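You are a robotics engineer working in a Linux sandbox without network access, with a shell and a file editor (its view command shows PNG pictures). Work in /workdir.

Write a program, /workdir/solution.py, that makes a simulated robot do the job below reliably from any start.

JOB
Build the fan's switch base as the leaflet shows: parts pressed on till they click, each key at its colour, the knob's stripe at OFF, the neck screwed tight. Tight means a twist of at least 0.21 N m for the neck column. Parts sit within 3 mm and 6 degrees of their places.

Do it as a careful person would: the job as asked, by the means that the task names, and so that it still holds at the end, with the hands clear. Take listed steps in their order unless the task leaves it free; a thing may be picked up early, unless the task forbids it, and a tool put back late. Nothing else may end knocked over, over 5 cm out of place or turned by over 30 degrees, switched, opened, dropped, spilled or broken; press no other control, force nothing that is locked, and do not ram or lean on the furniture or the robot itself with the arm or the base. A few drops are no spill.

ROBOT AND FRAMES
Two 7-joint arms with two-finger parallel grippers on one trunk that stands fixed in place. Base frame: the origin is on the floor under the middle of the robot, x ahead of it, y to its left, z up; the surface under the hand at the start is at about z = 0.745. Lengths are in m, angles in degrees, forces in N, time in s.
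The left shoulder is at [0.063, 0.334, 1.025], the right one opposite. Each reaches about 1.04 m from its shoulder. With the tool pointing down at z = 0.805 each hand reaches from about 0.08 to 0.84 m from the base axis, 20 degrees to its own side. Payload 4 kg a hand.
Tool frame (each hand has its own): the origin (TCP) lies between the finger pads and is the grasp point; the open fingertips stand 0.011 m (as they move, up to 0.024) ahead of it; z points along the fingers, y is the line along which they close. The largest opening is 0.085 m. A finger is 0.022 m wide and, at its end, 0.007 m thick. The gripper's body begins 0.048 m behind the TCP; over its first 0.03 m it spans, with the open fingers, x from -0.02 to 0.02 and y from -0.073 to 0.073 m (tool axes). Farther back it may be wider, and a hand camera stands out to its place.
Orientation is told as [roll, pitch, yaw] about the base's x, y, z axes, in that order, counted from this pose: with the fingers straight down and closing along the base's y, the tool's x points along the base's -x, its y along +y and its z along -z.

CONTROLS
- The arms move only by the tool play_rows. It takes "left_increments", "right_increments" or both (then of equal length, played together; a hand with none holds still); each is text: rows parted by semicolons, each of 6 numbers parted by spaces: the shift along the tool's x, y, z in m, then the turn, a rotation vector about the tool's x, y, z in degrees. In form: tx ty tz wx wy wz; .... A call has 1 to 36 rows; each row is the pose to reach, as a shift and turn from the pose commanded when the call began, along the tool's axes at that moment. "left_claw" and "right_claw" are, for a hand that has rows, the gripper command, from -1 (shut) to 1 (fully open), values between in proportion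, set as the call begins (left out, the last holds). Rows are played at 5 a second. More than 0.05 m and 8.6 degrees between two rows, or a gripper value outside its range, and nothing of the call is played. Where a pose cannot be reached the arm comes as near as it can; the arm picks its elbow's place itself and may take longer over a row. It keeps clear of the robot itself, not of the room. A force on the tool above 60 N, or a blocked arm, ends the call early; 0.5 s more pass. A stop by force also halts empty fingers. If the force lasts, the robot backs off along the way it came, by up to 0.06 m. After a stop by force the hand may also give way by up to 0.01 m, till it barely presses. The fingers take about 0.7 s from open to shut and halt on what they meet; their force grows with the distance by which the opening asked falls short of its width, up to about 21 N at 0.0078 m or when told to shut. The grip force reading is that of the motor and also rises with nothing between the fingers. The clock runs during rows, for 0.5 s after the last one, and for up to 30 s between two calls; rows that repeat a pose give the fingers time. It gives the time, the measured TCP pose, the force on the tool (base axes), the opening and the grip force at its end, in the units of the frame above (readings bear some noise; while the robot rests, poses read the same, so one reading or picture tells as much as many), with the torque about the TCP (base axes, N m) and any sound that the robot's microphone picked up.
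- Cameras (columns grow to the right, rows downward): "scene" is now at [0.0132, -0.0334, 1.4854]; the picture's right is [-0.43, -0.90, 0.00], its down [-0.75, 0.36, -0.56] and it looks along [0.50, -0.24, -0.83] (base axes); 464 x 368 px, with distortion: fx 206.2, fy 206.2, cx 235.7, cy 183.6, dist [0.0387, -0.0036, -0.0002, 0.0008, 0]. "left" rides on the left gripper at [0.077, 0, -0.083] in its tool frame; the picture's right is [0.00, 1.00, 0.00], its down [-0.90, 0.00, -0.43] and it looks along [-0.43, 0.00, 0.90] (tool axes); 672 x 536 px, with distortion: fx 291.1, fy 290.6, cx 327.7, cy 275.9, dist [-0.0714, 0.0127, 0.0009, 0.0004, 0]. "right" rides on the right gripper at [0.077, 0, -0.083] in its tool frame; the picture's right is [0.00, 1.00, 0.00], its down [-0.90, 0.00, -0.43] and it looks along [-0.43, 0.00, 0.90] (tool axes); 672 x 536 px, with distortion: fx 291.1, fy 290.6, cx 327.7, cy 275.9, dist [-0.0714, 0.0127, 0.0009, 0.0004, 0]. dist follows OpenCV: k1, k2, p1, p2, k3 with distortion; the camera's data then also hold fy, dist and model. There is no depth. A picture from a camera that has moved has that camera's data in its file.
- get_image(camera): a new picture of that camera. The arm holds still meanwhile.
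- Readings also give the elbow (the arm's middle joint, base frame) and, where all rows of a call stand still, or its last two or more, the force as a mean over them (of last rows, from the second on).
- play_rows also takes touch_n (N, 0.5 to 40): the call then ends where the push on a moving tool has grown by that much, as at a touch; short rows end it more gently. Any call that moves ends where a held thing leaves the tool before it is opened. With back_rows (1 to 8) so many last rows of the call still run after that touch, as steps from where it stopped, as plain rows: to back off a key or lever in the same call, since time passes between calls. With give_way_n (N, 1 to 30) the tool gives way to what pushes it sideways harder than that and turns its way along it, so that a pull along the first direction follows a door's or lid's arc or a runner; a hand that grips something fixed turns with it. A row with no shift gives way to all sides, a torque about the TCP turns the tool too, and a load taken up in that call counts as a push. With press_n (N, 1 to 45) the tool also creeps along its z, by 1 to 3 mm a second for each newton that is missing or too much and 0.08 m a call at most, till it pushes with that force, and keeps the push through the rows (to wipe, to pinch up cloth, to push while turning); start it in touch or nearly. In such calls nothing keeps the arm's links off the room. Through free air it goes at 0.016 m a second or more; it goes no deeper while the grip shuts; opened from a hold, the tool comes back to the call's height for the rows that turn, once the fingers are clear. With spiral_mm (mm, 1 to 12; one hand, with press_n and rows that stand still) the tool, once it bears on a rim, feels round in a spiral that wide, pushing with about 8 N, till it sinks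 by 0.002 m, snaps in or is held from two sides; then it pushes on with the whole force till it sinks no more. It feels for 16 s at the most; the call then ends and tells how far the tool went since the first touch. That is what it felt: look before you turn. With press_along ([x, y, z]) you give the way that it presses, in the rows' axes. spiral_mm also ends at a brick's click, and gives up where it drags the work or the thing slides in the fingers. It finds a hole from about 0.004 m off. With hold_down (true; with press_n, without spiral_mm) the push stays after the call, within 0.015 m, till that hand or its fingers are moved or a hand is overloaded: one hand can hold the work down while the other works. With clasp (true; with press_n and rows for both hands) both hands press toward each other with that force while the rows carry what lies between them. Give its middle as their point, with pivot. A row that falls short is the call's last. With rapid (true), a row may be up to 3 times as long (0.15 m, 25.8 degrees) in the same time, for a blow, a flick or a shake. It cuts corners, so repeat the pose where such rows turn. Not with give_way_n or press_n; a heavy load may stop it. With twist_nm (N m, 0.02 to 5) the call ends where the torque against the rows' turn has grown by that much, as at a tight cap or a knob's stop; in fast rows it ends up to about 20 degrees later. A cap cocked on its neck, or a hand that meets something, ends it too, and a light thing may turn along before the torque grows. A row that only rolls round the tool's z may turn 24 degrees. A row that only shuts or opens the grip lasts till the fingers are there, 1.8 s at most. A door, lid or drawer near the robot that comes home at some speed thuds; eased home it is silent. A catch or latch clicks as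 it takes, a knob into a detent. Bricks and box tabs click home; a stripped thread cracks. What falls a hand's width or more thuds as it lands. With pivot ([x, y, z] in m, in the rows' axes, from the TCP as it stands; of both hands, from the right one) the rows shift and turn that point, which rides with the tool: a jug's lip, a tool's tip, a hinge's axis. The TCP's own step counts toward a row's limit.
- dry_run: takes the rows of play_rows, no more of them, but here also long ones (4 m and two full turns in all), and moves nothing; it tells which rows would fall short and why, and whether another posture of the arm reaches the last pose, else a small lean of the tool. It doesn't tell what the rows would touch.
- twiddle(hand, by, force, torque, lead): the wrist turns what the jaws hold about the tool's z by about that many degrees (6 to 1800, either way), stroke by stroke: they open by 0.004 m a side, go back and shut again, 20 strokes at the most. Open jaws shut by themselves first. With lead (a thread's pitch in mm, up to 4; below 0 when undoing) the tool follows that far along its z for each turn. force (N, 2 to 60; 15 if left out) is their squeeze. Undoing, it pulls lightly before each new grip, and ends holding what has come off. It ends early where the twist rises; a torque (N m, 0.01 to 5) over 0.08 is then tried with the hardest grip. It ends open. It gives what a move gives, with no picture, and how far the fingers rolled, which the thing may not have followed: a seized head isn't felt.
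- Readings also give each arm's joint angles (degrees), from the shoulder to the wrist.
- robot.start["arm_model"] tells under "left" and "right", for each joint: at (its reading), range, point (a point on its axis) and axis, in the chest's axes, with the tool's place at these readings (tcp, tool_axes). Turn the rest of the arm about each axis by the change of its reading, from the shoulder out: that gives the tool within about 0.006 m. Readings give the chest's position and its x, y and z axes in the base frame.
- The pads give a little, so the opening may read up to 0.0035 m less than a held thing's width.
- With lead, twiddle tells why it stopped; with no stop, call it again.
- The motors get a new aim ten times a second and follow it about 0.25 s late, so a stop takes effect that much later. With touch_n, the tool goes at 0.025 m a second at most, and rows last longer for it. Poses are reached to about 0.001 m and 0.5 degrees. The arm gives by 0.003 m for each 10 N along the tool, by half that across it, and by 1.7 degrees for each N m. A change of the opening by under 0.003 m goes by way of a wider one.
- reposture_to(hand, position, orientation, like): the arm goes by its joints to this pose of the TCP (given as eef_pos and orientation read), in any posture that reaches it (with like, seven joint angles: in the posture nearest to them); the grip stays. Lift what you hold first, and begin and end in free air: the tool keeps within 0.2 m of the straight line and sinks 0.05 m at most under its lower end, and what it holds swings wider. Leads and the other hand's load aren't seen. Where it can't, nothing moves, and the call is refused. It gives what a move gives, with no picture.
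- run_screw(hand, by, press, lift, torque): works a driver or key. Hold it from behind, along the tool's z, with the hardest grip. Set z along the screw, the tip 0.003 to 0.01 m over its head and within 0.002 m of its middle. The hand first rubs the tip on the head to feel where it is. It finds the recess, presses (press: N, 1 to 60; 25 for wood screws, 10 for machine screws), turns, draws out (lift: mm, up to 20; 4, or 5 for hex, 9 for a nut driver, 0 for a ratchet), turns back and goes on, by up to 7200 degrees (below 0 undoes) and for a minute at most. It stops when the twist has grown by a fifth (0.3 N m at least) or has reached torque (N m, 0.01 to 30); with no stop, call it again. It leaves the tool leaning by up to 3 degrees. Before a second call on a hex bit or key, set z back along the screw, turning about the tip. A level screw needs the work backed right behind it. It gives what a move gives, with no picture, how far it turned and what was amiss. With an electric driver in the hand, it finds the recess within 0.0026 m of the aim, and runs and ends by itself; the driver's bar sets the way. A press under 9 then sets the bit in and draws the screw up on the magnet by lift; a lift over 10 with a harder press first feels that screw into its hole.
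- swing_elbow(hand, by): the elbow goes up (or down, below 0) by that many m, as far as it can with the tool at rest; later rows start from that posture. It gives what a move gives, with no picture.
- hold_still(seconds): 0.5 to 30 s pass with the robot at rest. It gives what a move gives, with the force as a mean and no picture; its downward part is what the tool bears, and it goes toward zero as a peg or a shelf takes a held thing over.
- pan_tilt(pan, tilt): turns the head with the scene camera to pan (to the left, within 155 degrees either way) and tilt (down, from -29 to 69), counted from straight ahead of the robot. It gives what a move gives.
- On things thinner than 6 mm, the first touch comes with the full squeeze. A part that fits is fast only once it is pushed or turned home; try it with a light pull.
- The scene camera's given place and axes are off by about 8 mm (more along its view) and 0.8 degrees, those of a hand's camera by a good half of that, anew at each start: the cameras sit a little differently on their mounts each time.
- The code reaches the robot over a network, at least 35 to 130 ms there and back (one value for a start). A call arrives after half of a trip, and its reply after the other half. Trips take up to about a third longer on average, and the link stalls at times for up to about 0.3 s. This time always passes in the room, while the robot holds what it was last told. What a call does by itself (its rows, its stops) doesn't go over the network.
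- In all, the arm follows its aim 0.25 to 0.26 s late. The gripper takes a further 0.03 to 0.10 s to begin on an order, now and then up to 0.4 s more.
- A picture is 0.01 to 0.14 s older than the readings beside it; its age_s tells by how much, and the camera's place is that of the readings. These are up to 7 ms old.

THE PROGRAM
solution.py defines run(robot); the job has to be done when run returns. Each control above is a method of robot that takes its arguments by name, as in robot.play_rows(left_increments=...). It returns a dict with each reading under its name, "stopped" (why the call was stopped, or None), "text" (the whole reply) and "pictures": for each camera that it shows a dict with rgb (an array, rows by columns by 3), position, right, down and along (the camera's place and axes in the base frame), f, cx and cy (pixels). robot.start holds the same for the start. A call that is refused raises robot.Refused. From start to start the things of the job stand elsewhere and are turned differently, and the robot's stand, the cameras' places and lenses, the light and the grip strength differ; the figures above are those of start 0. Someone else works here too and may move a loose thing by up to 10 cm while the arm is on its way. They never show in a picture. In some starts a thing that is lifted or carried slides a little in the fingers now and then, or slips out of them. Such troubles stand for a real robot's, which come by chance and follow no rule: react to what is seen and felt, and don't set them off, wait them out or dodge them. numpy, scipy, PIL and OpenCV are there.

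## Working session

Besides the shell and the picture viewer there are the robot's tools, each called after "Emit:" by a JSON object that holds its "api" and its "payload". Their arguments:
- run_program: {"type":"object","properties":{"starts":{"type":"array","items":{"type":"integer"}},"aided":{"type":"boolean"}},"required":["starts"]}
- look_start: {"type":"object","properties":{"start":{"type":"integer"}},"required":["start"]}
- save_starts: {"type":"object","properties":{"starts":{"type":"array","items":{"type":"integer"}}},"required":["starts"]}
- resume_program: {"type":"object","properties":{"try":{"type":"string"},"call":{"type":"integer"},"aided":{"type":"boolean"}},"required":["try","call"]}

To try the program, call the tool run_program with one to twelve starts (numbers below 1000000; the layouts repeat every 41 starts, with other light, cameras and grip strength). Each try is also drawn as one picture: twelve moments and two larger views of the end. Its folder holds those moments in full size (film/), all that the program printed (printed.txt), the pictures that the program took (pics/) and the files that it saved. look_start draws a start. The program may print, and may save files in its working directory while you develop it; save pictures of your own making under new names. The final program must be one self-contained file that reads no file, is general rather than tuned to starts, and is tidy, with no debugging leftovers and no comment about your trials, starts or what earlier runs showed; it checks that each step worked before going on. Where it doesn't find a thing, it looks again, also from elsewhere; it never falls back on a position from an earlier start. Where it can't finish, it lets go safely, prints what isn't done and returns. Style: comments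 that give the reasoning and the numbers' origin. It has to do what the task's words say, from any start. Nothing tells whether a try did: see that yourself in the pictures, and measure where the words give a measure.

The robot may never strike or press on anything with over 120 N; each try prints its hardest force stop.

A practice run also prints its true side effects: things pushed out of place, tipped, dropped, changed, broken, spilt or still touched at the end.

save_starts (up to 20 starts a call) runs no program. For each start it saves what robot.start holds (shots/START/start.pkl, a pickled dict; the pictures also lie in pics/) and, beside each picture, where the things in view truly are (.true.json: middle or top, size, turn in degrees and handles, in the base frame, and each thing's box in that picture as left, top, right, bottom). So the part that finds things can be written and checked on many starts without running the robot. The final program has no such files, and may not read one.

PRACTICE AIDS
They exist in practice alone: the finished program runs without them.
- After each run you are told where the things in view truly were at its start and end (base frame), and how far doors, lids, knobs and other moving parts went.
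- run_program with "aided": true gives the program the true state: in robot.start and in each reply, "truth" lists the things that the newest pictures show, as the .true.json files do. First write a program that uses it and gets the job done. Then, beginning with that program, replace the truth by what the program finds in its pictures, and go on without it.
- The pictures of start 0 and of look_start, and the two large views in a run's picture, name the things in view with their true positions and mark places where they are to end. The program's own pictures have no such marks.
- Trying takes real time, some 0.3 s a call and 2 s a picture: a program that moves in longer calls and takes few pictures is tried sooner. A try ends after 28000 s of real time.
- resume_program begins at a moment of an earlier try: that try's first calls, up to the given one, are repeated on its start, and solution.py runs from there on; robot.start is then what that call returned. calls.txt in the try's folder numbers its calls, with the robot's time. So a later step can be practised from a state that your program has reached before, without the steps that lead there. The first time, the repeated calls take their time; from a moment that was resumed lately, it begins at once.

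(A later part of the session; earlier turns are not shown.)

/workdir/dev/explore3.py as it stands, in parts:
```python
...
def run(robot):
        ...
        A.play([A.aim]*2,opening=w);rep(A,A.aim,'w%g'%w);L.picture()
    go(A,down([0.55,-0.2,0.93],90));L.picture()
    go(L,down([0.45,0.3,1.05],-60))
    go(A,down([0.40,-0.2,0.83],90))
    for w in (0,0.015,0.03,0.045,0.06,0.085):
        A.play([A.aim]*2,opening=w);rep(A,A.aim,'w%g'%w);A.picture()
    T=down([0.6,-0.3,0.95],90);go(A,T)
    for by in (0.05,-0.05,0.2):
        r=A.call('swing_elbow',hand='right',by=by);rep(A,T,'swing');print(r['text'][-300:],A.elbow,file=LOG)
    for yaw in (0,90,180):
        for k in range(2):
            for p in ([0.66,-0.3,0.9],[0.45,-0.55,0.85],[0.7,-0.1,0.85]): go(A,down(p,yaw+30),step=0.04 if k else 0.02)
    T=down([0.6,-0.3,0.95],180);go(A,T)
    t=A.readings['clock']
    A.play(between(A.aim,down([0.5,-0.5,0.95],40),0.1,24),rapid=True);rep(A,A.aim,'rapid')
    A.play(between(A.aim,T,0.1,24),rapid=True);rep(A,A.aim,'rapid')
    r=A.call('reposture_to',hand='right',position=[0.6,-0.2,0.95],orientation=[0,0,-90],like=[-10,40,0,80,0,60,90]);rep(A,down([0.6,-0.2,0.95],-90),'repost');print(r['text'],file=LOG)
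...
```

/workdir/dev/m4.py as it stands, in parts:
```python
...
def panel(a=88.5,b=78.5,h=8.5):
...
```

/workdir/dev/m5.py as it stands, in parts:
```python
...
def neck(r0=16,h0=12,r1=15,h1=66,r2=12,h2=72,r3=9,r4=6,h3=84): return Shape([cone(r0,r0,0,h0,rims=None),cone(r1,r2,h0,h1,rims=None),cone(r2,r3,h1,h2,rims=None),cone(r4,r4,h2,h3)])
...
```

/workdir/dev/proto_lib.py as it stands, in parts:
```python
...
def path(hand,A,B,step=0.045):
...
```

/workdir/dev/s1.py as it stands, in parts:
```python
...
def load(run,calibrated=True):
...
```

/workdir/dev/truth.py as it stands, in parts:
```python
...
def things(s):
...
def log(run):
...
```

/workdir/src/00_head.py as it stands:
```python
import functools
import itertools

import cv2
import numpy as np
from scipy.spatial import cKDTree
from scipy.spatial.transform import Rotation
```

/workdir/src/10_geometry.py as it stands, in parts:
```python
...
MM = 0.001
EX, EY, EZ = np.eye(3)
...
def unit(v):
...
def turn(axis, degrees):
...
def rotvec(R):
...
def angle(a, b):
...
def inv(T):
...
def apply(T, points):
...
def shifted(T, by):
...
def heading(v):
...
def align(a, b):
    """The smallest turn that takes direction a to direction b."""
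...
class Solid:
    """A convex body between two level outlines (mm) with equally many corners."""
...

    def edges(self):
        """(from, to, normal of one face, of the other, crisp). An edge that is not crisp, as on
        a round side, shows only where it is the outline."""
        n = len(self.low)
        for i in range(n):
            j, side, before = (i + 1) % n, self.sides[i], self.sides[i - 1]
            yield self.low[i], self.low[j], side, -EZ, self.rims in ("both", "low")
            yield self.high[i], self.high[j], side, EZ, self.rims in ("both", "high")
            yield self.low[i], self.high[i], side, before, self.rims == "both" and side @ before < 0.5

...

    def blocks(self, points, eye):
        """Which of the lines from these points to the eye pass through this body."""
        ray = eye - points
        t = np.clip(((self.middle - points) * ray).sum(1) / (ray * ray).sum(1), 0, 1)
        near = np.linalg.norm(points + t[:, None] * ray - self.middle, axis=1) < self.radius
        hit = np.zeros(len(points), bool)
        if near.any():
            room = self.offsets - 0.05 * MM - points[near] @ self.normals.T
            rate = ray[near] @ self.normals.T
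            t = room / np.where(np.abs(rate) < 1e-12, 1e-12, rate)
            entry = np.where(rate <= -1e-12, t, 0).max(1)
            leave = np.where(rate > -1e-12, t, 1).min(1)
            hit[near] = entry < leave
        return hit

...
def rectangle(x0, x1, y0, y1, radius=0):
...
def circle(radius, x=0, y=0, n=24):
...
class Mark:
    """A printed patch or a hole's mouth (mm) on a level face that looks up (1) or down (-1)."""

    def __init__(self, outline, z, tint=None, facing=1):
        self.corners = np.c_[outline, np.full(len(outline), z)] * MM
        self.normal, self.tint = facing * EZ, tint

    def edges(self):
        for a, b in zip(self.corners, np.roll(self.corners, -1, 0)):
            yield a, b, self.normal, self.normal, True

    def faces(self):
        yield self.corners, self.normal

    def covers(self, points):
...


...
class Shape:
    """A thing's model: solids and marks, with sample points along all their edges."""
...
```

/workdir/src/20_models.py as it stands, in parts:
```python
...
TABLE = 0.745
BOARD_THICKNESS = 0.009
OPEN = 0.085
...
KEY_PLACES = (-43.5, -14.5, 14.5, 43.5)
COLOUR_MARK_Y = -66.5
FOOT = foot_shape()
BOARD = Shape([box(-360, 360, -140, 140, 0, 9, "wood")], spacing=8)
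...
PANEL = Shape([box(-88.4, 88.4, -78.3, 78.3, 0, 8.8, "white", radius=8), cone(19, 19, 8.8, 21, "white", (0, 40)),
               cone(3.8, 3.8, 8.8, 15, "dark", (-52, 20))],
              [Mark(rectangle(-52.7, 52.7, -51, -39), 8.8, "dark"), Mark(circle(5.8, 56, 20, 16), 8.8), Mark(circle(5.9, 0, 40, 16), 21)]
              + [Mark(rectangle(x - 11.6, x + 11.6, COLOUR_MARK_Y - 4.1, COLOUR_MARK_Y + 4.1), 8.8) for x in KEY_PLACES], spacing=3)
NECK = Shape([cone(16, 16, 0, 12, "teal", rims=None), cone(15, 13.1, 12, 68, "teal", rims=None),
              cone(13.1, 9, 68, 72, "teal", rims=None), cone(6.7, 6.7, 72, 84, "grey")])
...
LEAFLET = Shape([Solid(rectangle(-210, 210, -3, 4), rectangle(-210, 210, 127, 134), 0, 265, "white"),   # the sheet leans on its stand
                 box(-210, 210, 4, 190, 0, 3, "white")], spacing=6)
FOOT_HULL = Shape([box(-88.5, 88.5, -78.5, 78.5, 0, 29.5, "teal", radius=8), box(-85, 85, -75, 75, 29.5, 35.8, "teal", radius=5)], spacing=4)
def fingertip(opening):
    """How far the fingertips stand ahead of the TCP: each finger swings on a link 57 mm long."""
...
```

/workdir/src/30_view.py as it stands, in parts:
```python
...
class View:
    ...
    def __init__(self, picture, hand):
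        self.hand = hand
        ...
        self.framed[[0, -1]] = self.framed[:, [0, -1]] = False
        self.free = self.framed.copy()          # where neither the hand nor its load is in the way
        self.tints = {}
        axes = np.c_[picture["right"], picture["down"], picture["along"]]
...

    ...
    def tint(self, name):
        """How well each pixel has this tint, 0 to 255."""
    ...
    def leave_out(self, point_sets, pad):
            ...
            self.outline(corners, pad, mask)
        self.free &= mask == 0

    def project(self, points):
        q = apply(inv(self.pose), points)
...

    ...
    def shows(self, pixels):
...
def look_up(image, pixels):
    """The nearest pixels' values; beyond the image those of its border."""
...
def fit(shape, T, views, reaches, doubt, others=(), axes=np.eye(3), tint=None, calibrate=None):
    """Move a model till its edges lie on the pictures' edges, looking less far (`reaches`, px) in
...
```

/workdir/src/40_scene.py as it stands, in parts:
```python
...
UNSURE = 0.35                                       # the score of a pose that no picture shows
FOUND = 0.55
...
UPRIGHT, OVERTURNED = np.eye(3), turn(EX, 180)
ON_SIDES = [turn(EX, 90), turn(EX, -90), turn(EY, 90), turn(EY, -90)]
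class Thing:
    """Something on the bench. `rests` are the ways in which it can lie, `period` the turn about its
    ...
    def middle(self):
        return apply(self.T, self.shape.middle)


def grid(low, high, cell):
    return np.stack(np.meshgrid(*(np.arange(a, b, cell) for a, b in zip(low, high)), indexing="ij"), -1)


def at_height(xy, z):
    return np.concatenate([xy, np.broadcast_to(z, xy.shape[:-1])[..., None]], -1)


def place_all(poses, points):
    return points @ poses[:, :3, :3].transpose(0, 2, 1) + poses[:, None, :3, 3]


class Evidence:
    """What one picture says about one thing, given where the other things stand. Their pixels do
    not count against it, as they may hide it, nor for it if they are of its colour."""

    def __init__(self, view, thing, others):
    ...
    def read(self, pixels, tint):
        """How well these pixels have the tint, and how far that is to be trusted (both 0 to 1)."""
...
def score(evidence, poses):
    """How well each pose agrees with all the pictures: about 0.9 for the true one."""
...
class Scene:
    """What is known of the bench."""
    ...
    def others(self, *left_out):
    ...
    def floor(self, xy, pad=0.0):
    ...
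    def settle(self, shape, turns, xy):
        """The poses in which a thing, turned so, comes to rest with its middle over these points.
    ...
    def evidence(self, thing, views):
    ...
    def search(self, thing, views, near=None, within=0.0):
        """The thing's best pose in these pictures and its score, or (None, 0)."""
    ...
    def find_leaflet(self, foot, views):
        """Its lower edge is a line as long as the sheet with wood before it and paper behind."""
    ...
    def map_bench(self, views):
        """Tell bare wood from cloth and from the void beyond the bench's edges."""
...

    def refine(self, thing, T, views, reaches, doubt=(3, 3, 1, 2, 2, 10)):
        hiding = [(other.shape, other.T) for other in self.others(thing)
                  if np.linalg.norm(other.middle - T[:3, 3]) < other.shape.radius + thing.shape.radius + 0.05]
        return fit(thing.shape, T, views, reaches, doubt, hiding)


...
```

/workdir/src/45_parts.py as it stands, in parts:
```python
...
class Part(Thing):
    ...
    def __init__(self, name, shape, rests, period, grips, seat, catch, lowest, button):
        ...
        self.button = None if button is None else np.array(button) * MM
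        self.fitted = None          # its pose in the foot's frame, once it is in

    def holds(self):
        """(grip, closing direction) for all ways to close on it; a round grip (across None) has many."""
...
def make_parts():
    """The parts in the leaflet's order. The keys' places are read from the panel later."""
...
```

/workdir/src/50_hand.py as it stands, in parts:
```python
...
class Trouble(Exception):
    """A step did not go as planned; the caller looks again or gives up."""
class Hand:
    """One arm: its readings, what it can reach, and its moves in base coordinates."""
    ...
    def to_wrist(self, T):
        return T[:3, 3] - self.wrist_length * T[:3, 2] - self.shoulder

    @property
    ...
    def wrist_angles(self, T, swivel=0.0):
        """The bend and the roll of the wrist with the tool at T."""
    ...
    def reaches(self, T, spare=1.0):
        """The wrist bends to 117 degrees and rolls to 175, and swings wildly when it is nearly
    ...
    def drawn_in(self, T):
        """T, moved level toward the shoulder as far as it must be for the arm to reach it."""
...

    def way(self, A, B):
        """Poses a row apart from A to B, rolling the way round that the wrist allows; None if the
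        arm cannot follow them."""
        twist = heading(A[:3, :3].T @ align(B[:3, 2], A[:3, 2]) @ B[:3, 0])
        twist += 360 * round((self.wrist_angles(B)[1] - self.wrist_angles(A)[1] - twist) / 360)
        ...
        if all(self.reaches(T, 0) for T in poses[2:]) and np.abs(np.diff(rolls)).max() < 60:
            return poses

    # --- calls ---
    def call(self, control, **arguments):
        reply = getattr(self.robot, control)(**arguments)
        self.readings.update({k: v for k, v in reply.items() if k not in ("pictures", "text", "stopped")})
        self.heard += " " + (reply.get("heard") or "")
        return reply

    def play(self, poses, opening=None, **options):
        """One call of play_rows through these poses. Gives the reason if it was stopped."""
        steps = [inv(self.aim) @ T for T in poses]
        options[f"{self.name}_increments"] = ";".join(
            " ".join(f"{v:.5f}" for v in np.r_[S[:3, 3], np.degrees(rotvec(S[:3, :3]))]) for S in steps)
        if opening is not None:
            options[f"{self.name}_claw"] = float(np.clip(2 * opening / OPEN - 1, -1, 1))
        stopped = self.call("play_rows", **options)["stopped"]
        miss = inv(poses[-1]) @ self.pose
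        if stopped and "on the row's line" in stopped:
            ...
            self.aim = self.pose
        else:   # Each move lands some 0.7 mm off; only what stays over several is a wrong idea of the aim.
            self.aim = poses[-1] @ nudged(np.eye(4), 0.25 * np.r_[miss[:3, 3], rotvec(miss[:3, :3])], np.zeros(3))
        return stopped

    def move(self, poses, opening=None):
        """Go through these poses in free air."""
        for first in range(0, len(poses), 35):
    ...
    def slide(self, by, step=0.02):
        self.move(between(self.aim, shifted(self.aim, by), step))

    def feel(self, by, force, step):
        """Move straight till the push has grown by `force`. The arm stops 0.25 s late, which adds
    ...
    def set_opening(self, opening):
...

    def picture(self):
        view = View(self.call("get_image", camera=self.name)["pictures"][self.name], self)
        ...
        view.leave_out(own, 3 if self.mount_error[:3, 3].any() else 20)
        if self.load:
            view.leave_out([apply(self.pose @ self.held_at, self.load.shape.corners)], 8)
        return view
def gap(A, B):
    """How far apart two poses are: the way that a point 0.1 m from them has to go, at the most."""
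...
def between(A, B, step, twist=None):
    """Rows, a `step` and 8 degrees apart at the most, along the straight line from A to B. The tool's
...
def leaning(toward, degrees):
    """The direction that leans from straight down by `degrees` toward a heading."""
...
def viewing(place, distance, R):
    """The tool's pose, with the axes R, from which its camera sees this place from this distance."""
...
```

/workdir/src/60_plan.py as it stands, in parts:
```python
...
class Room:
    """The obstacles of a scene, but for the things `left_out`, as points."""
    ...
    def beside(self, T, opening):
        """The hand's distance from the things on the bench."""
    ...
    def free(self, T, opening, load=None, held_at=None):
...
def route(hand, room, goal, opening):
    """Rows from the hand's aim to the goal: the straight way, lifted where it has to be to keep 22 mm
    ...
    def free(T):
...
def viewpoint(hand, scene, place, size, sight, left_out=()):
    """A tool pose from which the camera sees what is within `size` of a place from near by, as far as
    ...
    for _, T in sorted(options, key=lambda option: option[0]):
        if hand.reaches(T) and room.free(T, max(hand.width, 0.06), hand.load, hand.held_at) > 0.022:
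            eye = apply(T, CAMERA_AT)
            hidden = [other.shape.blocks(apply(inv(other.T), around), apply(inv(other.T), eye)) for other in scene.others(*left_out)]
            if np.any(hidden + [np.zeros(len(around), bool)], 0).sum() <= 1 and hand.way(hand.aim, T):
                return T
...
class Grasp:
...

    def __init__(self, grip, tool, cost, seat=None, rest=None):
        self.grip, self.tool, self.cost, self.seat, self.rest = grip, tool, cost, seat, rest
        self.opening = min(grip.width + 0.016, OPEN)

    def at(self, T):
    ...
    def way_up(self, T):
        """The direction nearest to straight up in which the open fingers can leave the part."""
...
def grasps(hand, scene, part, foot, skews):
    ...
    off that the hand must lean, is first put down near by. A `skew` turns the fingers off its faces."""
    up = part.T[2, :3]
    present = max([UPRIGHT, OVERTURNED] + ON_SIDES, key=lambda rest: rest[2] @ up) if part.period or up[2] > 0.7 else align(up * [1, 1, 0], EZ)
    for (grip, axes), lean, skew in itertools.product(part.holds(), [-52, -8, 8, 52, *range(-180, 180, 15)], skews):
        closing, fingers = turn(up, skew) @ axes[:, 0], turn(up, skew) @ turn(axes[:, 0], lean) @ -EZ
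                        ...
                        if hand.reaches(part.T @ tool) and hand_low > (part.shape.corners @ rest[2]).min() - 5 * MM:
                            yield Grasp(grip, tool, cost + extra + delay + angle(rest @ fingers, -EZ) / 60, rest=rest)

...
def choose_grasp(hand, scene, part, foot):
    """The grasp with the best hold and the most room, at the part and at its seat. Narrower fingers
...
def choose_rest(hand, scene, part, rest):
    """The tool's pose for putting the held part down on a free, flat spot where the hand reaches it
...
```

```bash
cd /workdir; python - <<'E'
p='src/10_geometry.py';s=open(p).read()
s=s.replace('''    def edges(self):
        """(from, to, normal of one face''','''    def placed(self, T):
        """A copy, moved to an upright pose."""
        low, high = apply(T, self.low) / MM, apply(T, self.high) / MM
        return Solid(low[:, :2], high[:, :2], low[0, 2], high[0, 2], self.tint, self.rims)

    def edges(self):
        """(from, to, normal of one face''')
s=s.replace('''    """A printed patch or a hole's mouth (mm) on a level face that looks up (1) or down (-1)."""''','''    """A printed patch or a hole's mouth (mm) on a level face that looks up (1) or down (-1)."""''')
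s=s.replace('''        self.normal, self.tint = facing * EZ, tint

''','''        self.normal, self.tint = facing * EZ, tint

    def placed(self, T):
        corners = apply(T, self.corners) / MM
        return Mark(corners[:, :2], corners[0, 2], self.tint, self.normal[2])

''')
s=s.replace('''    def blocks(self, points, eye):
        hit = np.zeros(len(points), bool)
        for solid in self.solids:''','''    def joined(self, other, T):
        """This shape with another set into it at T."""
        return Shape(self.solids + [s.placed(T) for s in other.solids], self.marks + [m.placed(T) for m in other.marks], spacing=2.5)

    def blocks(self, points, eye):
        hit = np.zeros(len(points), bool)
        for solid in self.solids:''')
open(p,'w').write(s)

p='src/50_hand.py';s=open(p).read()
s=s.replace('''    def way(self, A, B):
        """Poses a row apart from A to B, rolling the way round that the wrist allows; None if the
        arm cannot follow them."""
''','''    def straight_way(self, A, B):
        """Poses a row apart from A to B, rolling the way round that the wrist allows; None if the
        arm cannot follow them."""
''')
s=s.replace('''            return poses

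    # --- calls ---
    def call(self, control, **arguments):
        reply = getattr(self.robot, control)(**arguments)
''','''            return poses

    def way(self, A, B):
        """The straight way, or else one through an upright pose at half reach, where the wrist is well bent."""
        if poses := self.straight_way(A, B):
            return poses
        middle = np.r_[self.shoulder[:2] + 0.56 * unit((A + B)[:2, 3] / 2 - self.shoulder[:2]), max(A[2, 3], B[2, 3]) + 0.03]
        for via in sorted((pose(middle, tool_axes(yaw)) for yaw in range(0, 360, 45)), key=lambda T: gap(A, T) + gap(T, B)):
            if (first := self.straight_way(A, via)) and (second := self.straight_way(via, B)):
                return first + second

    # --- calls ---
    def call(self, control, **arguments):
        try:
            reply = getattr(self.robot, control)(**arguments)
        except self.robot.Refused as refusal:
            raise Trouble(f"{control} was refused: {refusal}") from None
''')
s=s.replace('''np.zeros(3))
        return stopped
''','''np.zeros(3))
        if self.load and (self.width < 0.004 or "left the tool" in (stopped or "")):
            raise Trouble(f"the {self.let_go(OPEN / 2).name} slipped out of the fingers")
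        return stopped
''')
s=s.replace('''        self.move(between(self.aim, shifted(self.aim, by), step))
''','''        self.move([self.drawn_in(T) for T in between(self.aim, shifted(self.aim, by), step)])
''')
s=s.replace('''    def picture(self):''','''    def let_go(self, opening):
        part, self.load = self.load, None
        part.T = self.pose @ self.held_at
        self.set_opening(opening)
        return part

    def picture(self):''')
s=s.replace('''raise Trouble(f"the {self.let_go(OPEN / 2).name} slipped out of the fingers")''','''self.load.T, self.load = self.pose @ self.held_at, None
            raise Trouble("it slipped out of the fingers")''')
s=s.replace('''        part, self.load = self.load, None
        part.T = self.pose @ self.held_at
        self.set_opening(opening)
        return part
''','''        self.load.T, self.load = self.pose @ self.held_at, None
        self.set_opening(opening)
''')
open(p,'w').write(s)

p='src/60_plan.py';s=open(p).read()
s=s.replace("if hand.reaches(T) and room.free(T, max(hand.width, 0.06), hand.load, hand.held_at) > 0.022:","if hand.reaches(T, 3) and room.free(T, hand.width if hand.load else OPEN, hand.load, hand.held_at) > 0.022:")
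s=s.replace("<= 1 and hand.way(hand.aim, T):","<= 1 and hand.straight_way(hand.aim, T):")
s=s.replace("""                return T
    raise Trouble("no place to look from")""","""                return T
    raise Trouble("no place to look from")""")
s=s.replace("<= 1 and hand.straight_way(hand.aim, T):","<= 1 and hand.way(hand.aim, T):")
s=s.replace('''    def __init__(self, grip, tool, cost, seat=None, rest=None):
        self.grip, self.tool, self.cost, self.seat, self.rest = grip, tool, cost, seat, rest
        self.opening = min(grip.width + 0.016, OPEN)
''','''    def __init__(self, grip, tool, cost, seat=None, rest=UPRIGHT, skew=0):
        self.grip, self.tool, self.cost, self.seat, self.rest, self.skew = grip, tool, cost, seat, rest, skew
        self.opening = OPEN
''')
s=s.replace("angle(rest @ fingers, -EZ) / 60, rest=rest)","angle(rest @ fingers, -EZ) / 60, rest=rest, skew=skew)")
open(p,'w').write(s)
E
cat > src/70_job.py <<'E'


# ----------------------------------------------------------------------------------------------
# Keeping track of the bench
# ----------------------------------------------------------------------------------------------
class Lookout:
    """Moves the working hand about and keeps the scene up to date from its pictures."""

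    def __init__(self, hand, parts):
        self.hand = hand
        self.foot, self.leaflet = Thing("foot", FOOT), Thing("leaflet", LEAFLET)
        self.loose = sorted(parts, key=lambda part: -part.shape.radius)     # a big thing, once found, explains look-alikes on it
        self.scene = Scene([self.foot, self.leaflet] + self.loose)

    def go(self, goal, opening=None):
        hand = self.hand
        hand.move(route(hand, Room(self.scene, hand.load), goal, max(hand.width, opening or 0)), opening)

    def picture_from(self, T):
        hand = self.hand
        self.go(T, None if hand.load else OPEN)
        if abs(hand.swivel) > 20:           # the elbow drifts; reach and roll are worked out for it being on top
            hand.call("swing_elbow", hand=hand.name, by=0.2)
        return hand.picture()

    def look(self, place, size, side=0, left_out=()):
        """A picture of a place, a little aslant; `side` is how far round from the robot's side."""
        sight = leaning(heading(place - self.hand.shoulder) + side, 30 if side else 15)
        return self.picture_from(viewpoint(self.hand, self.scene, place, size, sight, left_out))

    def survey(self, offset=0):
        """Six overlapping pictures of the whole bench, from above the leaflet's height."""
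        views = []
        for radius, distance, lean, bearings in ((0.46, 0.38, 0, (-28, 8, 44)), (0.8, 0.4, 24, (34, 6, -22))):
            for bearing in np.add(bearings, offset):
                place = np.r_[self.hand.shoulder[:2], TABLE] + turn(EZ, bearing) @ EX * radius
                views.append(self.picture_from(viewing(place, distance, tool_axes(180 + bearing, leaning(bearing, lean)))))
        return views

    def get_bearings(self):
        """Find everything. The foot's many edges, seen from four sides, also tell how the camera
        sits on the hand, which takes the error of later fits from about 6 mm down to 0.5."""
        hand, scene, foot = self.hand, self.scene, self.foot
        for offset in (0, 9, -9):
            hand.mount_error = np.eye(4)
            views = self.survey(offset)
            places = at_height(grid((0.4, -0.7), (0.9, 0.05), 0.005), TABLE).reshape(-1, 3)        # mostly bare wood
            hand.wood = np.median(np.vstack([look_up(v.rgb, v.project(places))[v.shows(v.project(places))] for v in views]), 0)
            T = scene.search(Thing("foot", FOOT_HULL, period=180), views)[0]
            if T is None:
                continue
            T = pose(np.r_[T[:2, 3], TABLE + BOARD_THICKNESS], turn(EZ, heading(T[:3, 0])))
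            for yaw, lean, distance in ((95, 22, 0.25), (170, -18, 0.25), (265, 22, 0.25), (225, -10, 0.22)):
                views.append(self.picture_from(viewing(T[:3, 3] + 0.02 * EZ, distance, tool_axes(yaw, leaning(yaw, lean)))))
            T = fit(FOOT_HULL, T, views, (16, 12, 8, 5, 3, 3), (20, 20, 0, 0, 0, 10), tint="teal", calibrate=hand)[0]
            T = max((fit(FOOT, T @ pose(R=turn(EZ, yaw)), views[6:], (2,), (1, 1, 0, 0, 0, 1)) for yaw in (0, 180)), key=lambda f: f[1])[0]
            T, share = fit(FOOT, T, views, (2, 2, 1.5, 1.5, 1.5, 1.5), (10, 10, 0, 0, 0, 5), calibrate=hand)
            if share > 0.45:
                break
        else:
            raise Trouble("the foot is not to be found")
        foot.T = T
        scene.board = fit(BOARD, shifted(T, -BOARD_THICKNESS * EZ), views, (4, 3, 2), (10, 10, 0, 0, 0, 3))[0]
        self.leaflet.T = scene.find_leaflet(foot, views)
        self.search_missing(views)
        scene.map_bench(views)

    def search_missing(self, views):
        for part in self.loose:
            if part.T is None:
                T, merit = self.scene.search(part, views)
                part.T = T if merit > FOUND - 0.1 else None         # a close look has the last word

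    def spot(self, part, views):
        """Find a part anew in these close pictures, the last being the newest. Says whether it lies as
        was thought; its pose becomes None if it is not there at all."""
        scene, before = self.scene, part.T
        T, merit = scene.search(part, views, part.middle, 0.012)
        if merit < FOUND or score(scene.evidence(part, views[-1:]), T[None])[0] < UNSURE:
            views = views[-1:]
            T, merit = scene.search(part, views, part.middle, 0.13)
        part.T = part.likest(scene.measure(part, T, views), before) if merit > FOUND else None
        return part.T is not None and part.apart(before) < 0.004

    def check_others(self, view, busy):
        """Someone may have moved a part: drop those that this picture shows to be gone, and seek them in it."""
        for part in self.loose:
            if part is not busy and part.T is not None and score(self.scene.evidence(part, [view]), part.T[None])[0] < 0.15:
                T, merit = self.scene.search(part, [view], part.middle, 0.13)
                part.T = T if merit > FOUND else None

    def find(self, part):
        """Look at a part from near by, seeking it ever farther if it is not where it was. Gives the picture."""
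        last = None if part.T is None else part.T.copy()
        for side, size, offset in ((0, 0, None), (0, 0.13, None), (90, 0.1, None), (-90, 0.1, None), (0, 0, 0), (0, 0, 12), (0, 0, -12)):
            if offset is not None:
                self.search_missing(self.survey(offset))
            elif size and last is not None:
                part.T = last
                self.spot(part, [self.look(part.middle, size, side, [part])])
            for _ in range(2):
                if part.T is not None:
                    aimed_at, view = part.middle, self.look(part.middle, part.shape.radius, side, [part])
                    self.check_others(view, part)
                    self.spot(part, [view])
                    if part.T is not None and np.linalg.norm(part.middle - aimed_at) < 0.04:
                        return view
            part.T = None
        raise Trouble("it is not to be found")

    def fit_foot(self, views):
        """The foot stands loose and shifts as parts go in. Its edges run only 3 mm apart, so the fit is
        begun from several places. Gives the share of its edges that were found."""
        foot, hiding = self.foot, self.scene.hiding(self.foot, self.foot.T, self.hand.load)
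        starts = [shifted(foot.T, np.r_[xy, 0]) for xy in np.vstack([[0, 0], circle(3 * MM, n=6)])]
        T = max((fit(foot.shape, T, views, (3, 2), (3, 3, 0, 0, 0, 2), hiding) for T in starts), key=lambda f: f[1])[0]
        T, share = fit(foot.shape, T, views, (2, 1.5, 1.5), (3, 3, 0, 0, 0, 2), hiding)
        if share > 0.35:
            foot.T = T
        return share

    def track_foot(self, view):
        """Says whether the foot is in this picture about where it was. If not, it is sought from higher up."""
        if self.fit_foot([view]) > 0.35:
            return True
        foot, known = self.foot, self.foot.T
        self.hand.slide(0.07 * EZ)
        for side in (0, 90, -90):
            views = [self.look(foot.middle, 0.15, side, [foot])]
            if self.fit_foot(views) > 0.35:
                return False
            T = self.scene.search(foot, views, foot.middle, 0.13)[0]
            if T is not None:
                foot.T = pose(np.r_[T[:2, 3], self.scene.floor(T[:2, 3])], turn(EZ, heading(T[:3, 0])))
                if self.fit_foot(views) > 0.35:
                    return False
                foot.T = known
        raise Trouble("the foot is not to be found")

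    def add_to_foot(self, part, seat):
        self.foot.shape = self.foot.shape.joined(part.shape, seat)
        if part.shape is PANEL:
            self.foot.tint = "white"
        self.loose.remove(part)
        self.scene.things.remove(part)


# ----------------------------------------------------------------------------------------------
# The job
# ----------------------------------------------------------------------------------------------
CLICK_FORCES = (12, 16)     # N. Parts click at 8 to 12 N, and slide in the fingers from about 19
TIGHT = 0.26                # N m: a quarter above the 0.21 asked, and below what the pads can pass on
PITCH = 1.25                # mm, of the neck's thread


class Job:
    """The right hand reaches everything, so it does all the work and the left keeps out of its way."""

    def __init__(self, robot):
        readings = dict(robot.start)
        self.hand, self.idle = Hand(robot, "right", readings), Hand(robot, "left", readings)
        self.inside, self.keys, self.outside = make_parts()
        self.to_do = self.inside + self.keys + self.outside
        self.lookout = Lookout(self.hand, self.to_do)
        self.scene, self.foot, self.go = self.lookout.scene, self.lookout.foot, self.lookout.go

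    def build(self):
        for hand in (self.idle, self.hand):         # first up, over anything that may be on the bench
            if hand.aim[2, 3] < 1.04:
                hand.slide((1.05 - hand.aim[2, 3]) * EZ, 0.04)
        self.idle.move(route(self.idle, Room(self.scene), pose((0.3, 0.42, 1.1), tool_axes(80)), OPEN))
        self.lookout.get_bearings()
        for part in self.inside:
            self.assemble(part)
        self.read_key_places()
        for part in sorted(self.keys, key=lambda key: abs(key.seat[0])) + self.outside:
            self.assemble(part)

    def assemble(self, part):
        """Take a part and fit it. Each time it is put down for a better grasp, or lost, is one try."""
        for _ in range(9):
            try:
                grasp = self.take(part)
                if grasp.seat is not None and self.seat(part, grasp):
                    self.finish(part, grasp)
                    self.lookout.add_to_foot(part, grasp.seat)
                    self.to_do.remove(part)
                    return
                self.put_down(part, grasp.rest)
            except Trouble as trouble:
                print(f"{part.name}: {trouble}")
                self.back_off()
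        raise Trouble(f"the {part.name} could not be fitted")

    # --- taking and putting down ---
    def take(self, part):
        hand, lookout = self.hand, self.lookout
        views = [lookout.find(part)]
        for _ in range(3):          # a last look from just above it, as it may have been moved meanwhile
            grasp = choose_grasp(hand, self.scene, part, self.foot.T)
            up = grasp.way_up(part.T) * self.rise_over(part, grasp.at(part.T), grasp.opening)
            self.go(hand.drawn_in(shifted(grasp.at(part.T), up)), grasp.opening)
            views = views[-2:] + [hand.picture()]
            if lookout.spot(part, views):
                break
            if part.T is None or part.apart(hand.aim @ inv(grasp.tool), up) > 0.02:
                raise Trouble("it is no longer where it was")
        else:
            raise Trouble("it is not clear how it lies")
        T = grasp.at(part.T)
        over = hand.drawn_in(shifted(T, 0.8 * up))
        hand.play(between(hand.aim, over, 0.004) + between(over, T, 0.004), touch_n=4)
        miss = apply(inv(T), hand.pose[:3, 3])
        if np.linalg.norm(miss) > 3.5 * MM:
            raise Trouble("the fingers met something on their way down")
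        hand.set_opening(0)
        if not -0.004 < hand.width - grasp.grip.width < (0.035 if grasp.skew else 0.003):
            hand.set_opening(grasp.opening)
            raise Trouble("the fingers did not close on its faces")
        # The fingers centre it between them; along their faces it stays as far off as they landed.
        hand.load, hand.held_at = part, shifted(inv(grasp.tool), -apply(inv(T), hand.pose[:3, 3]) * [1, 0, 1])
        hand.slide(0.025 * EZ, 0.01)
        return grasp

    def rise_over(self, part, T, opening):
        """How far the hand must rise from T for its fingertips to be well above the part."""
        tips = apply(T, np.c_[rectangle(-0.011, 0.011, -opening / 2, opening / 2), np.full(4, fingertip(opening))])
        return max(apply(part.T, part.shape.corners)[:, 2].max() - tips[:, 2].min() + 0.012, 0.03)

    def release(self, part):
        """Open as wide as there is room for, and leave the part the way the fingers came."""
        hand, room = self.hand, Room(self.scene, part)
        opening = next((w for w in np.minimum(hand.width + np.array([0.014, 0.009, 0.006]), OPEN) if room.beside(hand.pose, w) > MM), hand.width + 0.0045)
        hand.let_go(opening)
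        hand.slide(unit(EZ - hand.aim[2, 1] * hand.aim[:3, 1]) * self.rise_over(part, hand.aim, opening), 0.012)

    def put_down(self, part, rest):
        hand = self.hand
        self.go(hand.drawn_in(shifted(choose_rest(hand, self.scene, part, rest), 0.014 * EZ)))
        hand.feel(-0.024 * EZ, 2, 0.002)
        self.release(part)

    def back_off(self):
        """After trouble: get clear, and put down what is still held."""
        hand = self.hand
        try:
            hand.slide(0.04 * EZ, 0.01)
            if hand.load:
                self.put_down(hand.load, UPRIGHT)
        except Trouble:
            if hand.load:           # no better place: set it down on whatever is below
                hand.feel(-0.15 * EZ, 2, 0.004)
                self.release(hand.load)

    # --- fitting ---
    def seat(self, part, grasp):
        """Bring the held part down into its place. False if it is better put down and taken anew."""
        hand = self.hand

        def over_seat(height, aside=0.0):
            return shifted(self.foot.T @ grasp.seat @ inv(hand.held_at), height * EZ + aside * self.foot.T[:3, 1])

        for _ in range(3):
            # The panel would hide the foot from above its place, so the look is taken from before it.
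            T, room = over_seat(part.catch + 0.010, -0.13 * (part.shape is PANEL)), Room(self.scene, part)
            while part.shape is PANEL and room.free(T, hand.width, part, hand.held_at) < 0.01:
                T = shifted(T, 0.01 * EZ)
            self.go(T)
            view = hand.picture()
            if not self.check_hold(part, grasp, view):
                return False
            if self.lookout.track_foot(view):
                if gap(hand.aim, over_seat(part.catch + 0.010)) > 0.008:
                    self.go(over_seat(part.catch + 0.008))
                if self.sink(part, over_seat):
                    return True
                hand.move(between(hand.aim, shifted(hand.aim, EZ * (part.catch + 0.010)), 0.006))
        return False

    def check_hold(self, part, grasp, view):
        """See whether the part has slid in the fingers. A small slide is allowed for; says False if it is more."""
        hand = self.hand
        view = view.with_load()
        believed, slide = hand.pose @ hand.held_at, dict(doubt=(3, 0, 3, 0, 6, 0), axes=hand.pose[:3, :3])
        kept = fit(part.shape, believed, [view], (1.5,), (0,) * 6)[1]
        starts = [shifted(believed, hand.pose[:3, 2] * z) for z in (0, 0.004, 0.008, -0.004)]
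        T, share = max((fit(part.shape, T, [view], (5, 3, 2, 1.5, 1.5), **slide) for T in starts), key=lambda f: f[1])
        if share > max(kept + 0.12, 0.35):
            hand.held_at = inv(hand.pose) @ T
        moved = hand.held_at @ grasp.tool
        return np.degrees(np.linalg.norm(rotvec(moved[:3, :3]))) < 6 and np.linalg.norm(moved[:3, 3]) < 0.008

    def sink(self, part, over_seat):
        """Lower the part by feel. Where it lands on a rim, the hand feels round for the way in; that
        must not be done to a part that is in, as it would drag the foot along."""
        hand, hand.heard = self.hand, ""
        gentle = self.levers(part)
        step, touch, press = (0.001, 1.5, 4) if gentle else (0.002, 2.5, 8)
        down = 0.0075 if part.shape is NECK else 0.003      # the neck comes to rest on its thread, 4.5 mm up

        def height():
            return hand.pose[2, 3] - over_seat(0)[2, 3]

        start = over_seat(part.catch + 0.005)
        hand.play(between(hand.aim, start, 0.002) + [start], touch_n=touch)
        for _ in range(3):
            if not hand.feel(-(height() + 0.006) * EZ, touch, step) and "snap" not in hand.heard:
                return False
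            if height() < down or "snap" in hand.heard:
                return True
            if height() > part.catch + 0.006:
                return False
            if not hand.play([hand.aim] * 4, press_n=press, spiral_mm=3) and height() > down + 0.0012:
                return False
            if height() < down + 0.0012 or "snap" in hand.heard:
                return True
        return False

    def levers(self, part):
        """An outer key, pressed by itself, levers the switch block out of its catches."""
        return part in self.keys and abs(part.seat[0]) > 0.03

    def finish(self, part, grasp):
        """Make the seated part fast, let go, and see that it sits right."""
        hand = self.hand
        if part.shape is NECK:
            self.screw(part)
        else:
            if not self.levers(part):
                self.push(CLICK_FORCES if part.button is not None else CLICK_FORCES[:1])
            self.release(part)
        self.inspect(part, grasp.seat)
        if part.button is not None and "snap" not in hand.heard:
            self.press_home(part, grasp.seat)
        if part in self.keys and hand.heard.rfind("pop") > hand.heard.rfind("snap"):
            # The block has sprung out: both inner keys at once take it home again.
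            if not self.press(pose((0, part.seat[1], part.seat[2] + 0.014), tool_axes(-90)), 0.0225, CLICK_FORCES):
                raise Trouble("the switch block has come loose")

    def push(self, forces):
        """Push down, harder each time, till something clicks. The arm gives 0.55 mm for each newton."""
        for force in forces:
            if "snap" not in self.hand.heard:
                self.hand.feel(-(0.005 + 0.00055 * force) * EZ, force, 0.0012)
        return "snap" in self.hand.heard

    def press(self, tips, opening, forces):
        """Push with the fingertips at this pose in the foot's frame. Says whether it clicked."""
        hand = self.hand
        T = self.foot.T @ shifted(tips, fingertip(opening) * EZ)
        self.go(shifted(T, 0.03 * EZ))
        hand.move(between(hand.aim, shifted(T, 0.028 * EZ), 0.01) * 3, opening)
        hand.move(between(hand.aim, shifted(T, 0.006 * EZ), 0.008))
        hand.heard = ""
        hand.feel(-0.012 * EZ, 1.5, 0.001)
        clicked = self.push(forces)
        hand.slide(0.035 * EZ, 0.012)
        return clicked

    def press_home(self, part, seat):
        """Click a part in with the fingertips. For an outer key one finger presses it while the other
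        stands over the far inner key, and takes the load as soon as the outer one has sunk."""
        for forces in (CLICK_FORCES, CLICK_FORCES[1:], CLICK_FORCES[1:]):
            tips, opening = pose(apply(seat, part.button), self.foot.T[:3, :3].T @ self.hand.aim[:3, :3]), 0.0
            if self.levers(part):
                tips, opening = pose(tips[:3, 3] * [1 / 3, 1, 1], turn(EY, -0.3 * np.sign(part.seat[0])) @ tool_axes(-90)), 0.051
            if self.press(tips, opening, forces if self.levers(part) else [f + 4 for f in forces]):
                return
            self.inspect(part, seat)
        raise Trouble("it does not click")

    def screw(self, neck):
        """Turn the neck down its thread, some four turns, till it is tight."""
        hand, turned_by = self.hand, 0
        neck.T, hand.load = hand.pose @ hand.held_at, None
        for torque in (TIGHT, TIGHT, TIGHT - 0.03):
            reply = hand.call("twiddle", hand=hand.name, by=1700 if turned_by < 1000 else 360, force=30, torque=torque, lead=1.2 * PITCH)
            hand.aim, turned_by = hand.pose, turned_by + reply["fingers rolled"]
            if "twist" in (reply["stopped"] or "") and turned_by > 1000:
                break
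        else:
            raise Trouble("it does not come tight")
        hand.slide(self.rise_over(neck, hand.aim, hand.width) * EZ, 0.012)

    def inspect(self, part, seat):
        """A picture from where the hand is: the part has to be in its place in the foot."""
        view = self.hand.picture()
        part.T = self.foot.T @ seat
        bare, self.foot.shape = self.foot.shape, self.foot.shape.joined(part.shape, seat)
        try:
            there, part.T = part.T, None
            if not self.lookout.track_foot(view):
                view = self.lookout.look(apply(self.foot.T, seat[:3, 3]), part.shape.radius, left_out=[self.foot])
        finally:
            self.foot.shape, part.T = bare, there
        part.T, share = self.scene.refine(part, self.foot.T @ seat, [view], (3, 2, 1.5), (2, 2, 0, 0, 0, 3))
        if score(self.scene.evidence(part, [view]), part.T[None])[0] < 0.2 or part.apart(self.foot.T @ seat) > 0.003:
            raise Trouble("it is not in its place")

    def read_key_places(self):
        """Each key goes above the patch of its colour on the panel."""
        places = np.array([(x, COLOUR_MARK_Y, 38.8) for x in KEY_PLACES]) * MM
        spots = places[:, None] + at_height(grid((-8, -2), (9, 3), 2).reshape(-1, 2), 0.0) * MM
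        for side in (0, 60, -60):
            view = self.lookout.look(apply(self.foot.T, places.mean(0)), 0.08, side, [self.foot])
            if self.lookout.track_foot(view):
                pixels = view.project(apply(self.foot.T, spots))
                match = np.array([(look_up(view.tint(key.tint), pixels) / 255 * view.shows(pixels)).mean(1) for key in self.keys])
                order = max(itertools.permutations(range(4)), key=lambda order: match[range(4), order].sum())
                if np.sort(match[range(4), order])[1] > 0.5:        # three clear patches settle the fourth
                    for key, i in zip(self.keys, order):
                        key.seat[0] = places[i, 0]
                    return
        raise Trouble("the colours on the panel cannot be read")

    def withdraw(self):
        """Leave the work with the hand empty and well clear of it."""
        if self.hand.load:
            self.back_off()
        self.go(pose(self.hand.shoulder + [0.4, -0.12, 0], tool_axes(170)), OPEN)


def run(robot):
    job = Job(robot)
    for step in (job.build, job.withdraw):
        try:
            step()
        except Trouble as trouble:
            print(f"Stopped: {trouble}.")
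    print("Not fitted: " + ", ".join(part.name for part in job.to_do) + "." if job.to_do else "The switch base is built.")
E
python - <<'E'
p='/workdir/src/40_scene.py';s=open(p).read()
s=s.replace('''    def refine(self, thing, T, views, reaches, doubt=(3, 3, 1, 2, 2, 10)):
        hiding = [(other.shape, other.T) for other in self.others(thing)
                  if np.linalg.norm(other.middle - T[:3, 3]) < other.shape.radius + thing.shape.radius + 0.05]
        return fit(thing.shape, T, views, reaches, doubt, hiding)
''','''    def hiding(self, thing, T, *left_out):
        """The things near enough to hide some of this one."""
        return [(other.shape, other.T) for other in self.others(thing, *left_out)
                if np.linalg.norm(other.middle - T[:3, 3]) < other.shape.radius + thing.shape.radius + 0.05]

    def refine(self, thing, T, views, reaches, doubt=(3, 3, 1, 2, 2, 10)):
        return fit(thing.shape, T, views, reaches, doubt, self.hiding(thing, T))

    def measure(self, thing, T, views):
        """The last word on a pose. If the thing lies flat, its height and tilt are known better than
        pictures can tell; otherwise (on the board's edge, on cloth) they are fitted too."""
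        loose, share = self.refine(thing, T, views, (3, 2, 1.5, 1.5), (3, 3, 3, 5, 5, 10) if views[1:] else (3, 3, 1, 2, 2, 10))
        middle = apply(loose, thing.shape.middle)
        flat = self.settle(thing.shape, (align(loose[:3, :3] @ thing.resting(loose)[2], EZ) @ loose[:3, :3])[None], middle[None, :2])[0]
        if angle(flat[2, :3], thing.resting(loose)[2]) < 0.1 and angle(flat[2, :3], loose[2, :3]) < 6:
            flat, flat_share = self.refine(thing, flat, views, (3, 2, 1.5, 1.5), (3, 3, 0, 0, 0, 10))
            if flat_share > share - 0.08:
                return flat
        return loose
''')
s=s.replace('''        return apply(self.T, self.shape.middle)

''','''        return apply(self.T, self.shape.middle)

    def resting(self, T):
        """The way of lying that this pose is nearest to. A round thing can lie on any line of its side."""
        up = T[2, :3]
        if self.period or abs(up[2]) > 0.7:
            return max([UPRIGHT, OVERTURNED] + ON_SIDES, key=lambda rest: rest[2] @ up)
        return align(up * [1, 1, 0], EZ)

    def likest(self, T, other):
        """Of the poses that look the same as T, the one nearest to the other."""
        spin, step = heading(T[:3, :3].T @ other[:3, 0]), self.period or 0.01
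        return T @ pose(R=turn(EZ, step * round(spin / step)))

    def apart(self, T, lift=0.0):
        """How far its farthest corner, lifted so, is from where the pose T would have it."""
        return np.linalg.norm(apply(self.T, self.shape.rough) + lift - apply(T, self.shape.rough), axis=1).max()

''',1)
open(p,'w').write(s)
p='/workdir/src/60_plan.py';s=open(p).read()
s=s.replace('''    up = part.T[2, :3]
    present = max([UPRIGHT, OVERTURNED] + ON_SIDES, key=lambda rest: rest[2] @ up) if part.period or up[2] > 0.7 else align(up * [1, 1, 0], EZ)
''','''    up, present = part.T[2, :3], part.resting(part.T)
''')
open(p,'w').write(s)
p='/workdir/src/30_view.py';s=open(p).read()
s=s.replace('''    def project(self, points):''','''    def with_load(self):
        """The same picture for a look at what the hand holds."""
        view = copy.copy(self)
        view.free = self.past_fingers
        return view

    def project(self, points):''')
s=s.replace('''        self.free = self.framed.copy()          # where neither the hand nor its load is in the way
''','''        self.free = self.past_fingers = self.framed     # where neither the hand nor its load is in the way; where the hand is not
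''')
s=s.replace("        self.free &= mask == 0","        self.free = self.free & (mask == 0)")
open(p,'w').write(s)
p='/workdir/src/50_hand.py';s=open(p).read()
s=s.replace('''        if self.load:
            view.leave_out''','''        view.past_fingers = view.free
        if self.load:
            view.leave_out''')
open(p,'w').write(s)
p='/workdir/src/00_head.py';s=open(p).read()
s=s.replace("import functools","import copy\nimport functools")
open(p,'w').write(s)
p='/workdir/src/45_parts.py';s=open(p).read()
s=s.replace('''        self.fitted = None          # its pose in the foot's frame, once it is in
''','')
open(p,'w').write(s)
E
cd /workdir; python - <<'E'
import sys;sys.path.insert(0,'/workdir/dev')
from lib import *
class F:
    Refused=KeyError
    def __init__(s,st): s.start=st
for s in range(41):
    st=start(s);j=Job(F(st));o=[]
    for h in (j.idle,j.hand):
        z=h.aim[2,3];h.aim=shifted(h.aim,EZ*max(1.05-z,0));o+=[h.aim[:3,3],round(z,2),np.round(h.wrist_angles(h.aim))]
    a=len(route(j.idle,Room(j.scene),pose((0.3, 0.42, 1.1), tool_axes(80)), OPEN))
    place=np.r_[j.hand.shoulder[:2],TABLE]+turn(EZ,-28)@EX*0.46
    b=len(route(j.hand,Room(j.scene),viewing(place,0.38,tool_axes(152)),OPEN))
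    if s%4==0: print(s,*o,a,b)
E
```

```text
0 [ 0.38 -0.03  1.05] 1.02 [ 81. 132.] [ 0.44 -0.51  1.1 ] 1.1 [ 86. 154.] 13 39
4 [0.51 0.49 1.05] 1.05 [  81. -160.] [ 0.46 -0.42  1.05] 1.01 [ 77. 167.] 37 21
8 [ 0.37 -0.04  1.05] 1.02 [ 81. 131.] [ 0.48 -0.58  1.05] 1.03 [ 81. 149.] 13 20
12 [ 0.54 -0.01  1.08] 1.08 [ 99. 145.] [ 0.41 -0.48  1.1 ] 1.1 [ 84. 157.] 14 39
16 [ 0.38 -0.02  1.09] 1.09 [ 88. 132.] [ 0.48 -0.51  1.06] 1.06 [ 81. 157.] 13 39
20 [0.38 0.03 1.05] 1.01 [ 78. 137.] [ 0.44 -0.45  1.05] 1.05 [ 76. 162.] 12 21
24 [ 0.38 -0.03  1.05] 1.03 [ 81. 132.] [ 0.5  -0.56  1.05] 1.04 [ 82. 152.] 13 20
28 [0.38 0.02 1.05] 1.04 [ 78. 136.] [ 0.49 -0.57  1.05] 1.02 [ 81. 150.] 12 20
32 [ 0.38 -0.01  1.05] 1.04 [ 80. 133.] [ 0.5  -0.54  1.05] 1.03 [ 81. 154.] 13 21
36 [0.52 0.45 1.05] 1.05 [  81. -164.] [ 0.45 -0.51  1.08] 1.08 [ 82. 155.] 37 21
40 [0.39 0.43 1.11] 1.11 [  85. -162.] [ 0.46 -0.6   1.05] 1.03 [ 81. 145.] 37 39
```

```bash
cd /workdir; ls runs/018_start0 runs/018_start0/pics; cat runs/018_start0/calls.txt | cut -c1-150 | head -12; python - <<'E'
p='/workdir/src/70_job.py';s=open(p).read()
a=s.index("    def inspect(self, part, seat):");b=s.index("    def read_key_places")
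s=s[:a]+'''    def inspect(self, part, seat):
        """A picture from where the hand is: the part has to be in its place in the foot."""
        view = self.hand.picture()
        self.lookout.fit_foot([view], self.foot.shape.joined(part.shape, seat), part)
        part.T = self.scene.refine(part, self.foot.T @ seat, [view], (3, 2, 1.5), (2, 2, 0, 0, 0, 3))[0]
        if score(self.scene.evidence(part, [view]), part.T[None])[0] < 0.2 or part.apart(self.foot.T @ seat) > 0.003:
            raise Trouble("it is not in its place")

'''+s[b:]
s=s.replace("def fit_foot(self, views):","def fit_foot(self, views, shape=None, left_out=None):")
s=s.replace("foot, hiding = self.foot, self.scene.hiding(self.foot, self.foot.T, self.hand.load)","foot, shape = self.foot, shape or self.foot.shape\n        hiding = self.scene.hiding(foot, foot.T, self.hand.load, left_out)")
s=s.replace("T = max((fit(foot.shape, T, views, (3, 2)","T = max((fit(shape, T, views, (3, 2)").replace("T, share = fit(foot.shape, T, views, (2, 1.5, 1.5)","T, share = fit(shape, T, views, (2, 1.5, 1.5)")
open(p,'w').write(s)
E
python - <<'E'
import sys;sys.path.insert(0,'/workdir/dev')
from lib import *
class F:
    Refused=KeyError
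    def __init__(s,st): s.start=st
j=Job(F(start(0)));h=j.hand
place=np.r_[h.shoulder[:2],TABLE]+turn(EZ,-28)@EX*0.46;B=viewing(place,0.38,tool_axes(152))
w=h.way(h.aim,B);print(len(w),B[:3,3],[round(np.degrees(np.linalg.norm(rotvec(a[:3,:3].T@b[:3,:3]))),2) for a,b in zip(w,w[1:])],h.straight_way(h.aim,B) is None)
for T in route(h,Room(j.scene),B,OPEN)[:8]: print(T[:3,3]*1000,heading(T[:3,0]))
print([(n,list(r.get('pictures',{}))) for n,k,r,t in log('018_start0')][:8])
E
```

```text
runs/018_start0:
calls.txt
film
film.png
log.pkl
pics
printed.txt
solution.py

runs/018_start0/pics:
000_left.json
000_left.png
000_right.json
000_right.png
000_scene.json
000_scene.png
008_left.json
008_left.png
010_left.json
010_left.png
012_left.json
012_left.png
016_left.json
016_left.png
018_left.json
018_left.png
020_left.json
020_left.png
1 2.4 s play_rows
2 5.7 s play_rows
3 9.7 s play_rows
4 15.1 s play_rows
5 16.0 s play_rows
6 16.1 s get_image
7 17.3 s play_rows
8 17.4 s get_image
9 18.6 s play_rows
10 18.7 s get_image
11 21.9 s play_rows
12 23.5 s play_rows
19 [ 0.43 -0.53  1.04] [np.float64(8.0), np.float64(8.0), np.float64(8.0), np.float64(8.0), np.float64(8.0), np.float64(8.0), np.float64(8.0), np.float64(8.0), np.float64(8.0), np.float64(8.0), np.float64(8.0), np.float64(8.0), np.float64(8.0), np.float64(8.0), np.float64(8.0), np.float64(8.0), np.float64(8.0), np.float64(8.0)] False
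[ 437.07 -507.3  1102.61] -176.0000000000034
[ 436.93 -507.99 1100.92] -171.99999999999494
[ 436.8  -508.69 1099.22] -168.00000000000784
[ 436.66 -509.39 1097.53] -163.99999999997948
[ 436.53 -510.08 1095.84] -160.00000000001117
[ 436.39 -510.78 1094.15] -155.99999999996413
[ 436.26 -511.48 1092.46] -152.00000000001438
[ 436.12 -512.18 1090.77] -147.9999999999519
[('start', ['scene', 'right', 'left']), ('play_rows', []), ('play_rows', []), ('play_rows', []), ('play_rows', []), ('play_rows', []), ('get_image', ['left']), ('play_rows', [])]
```

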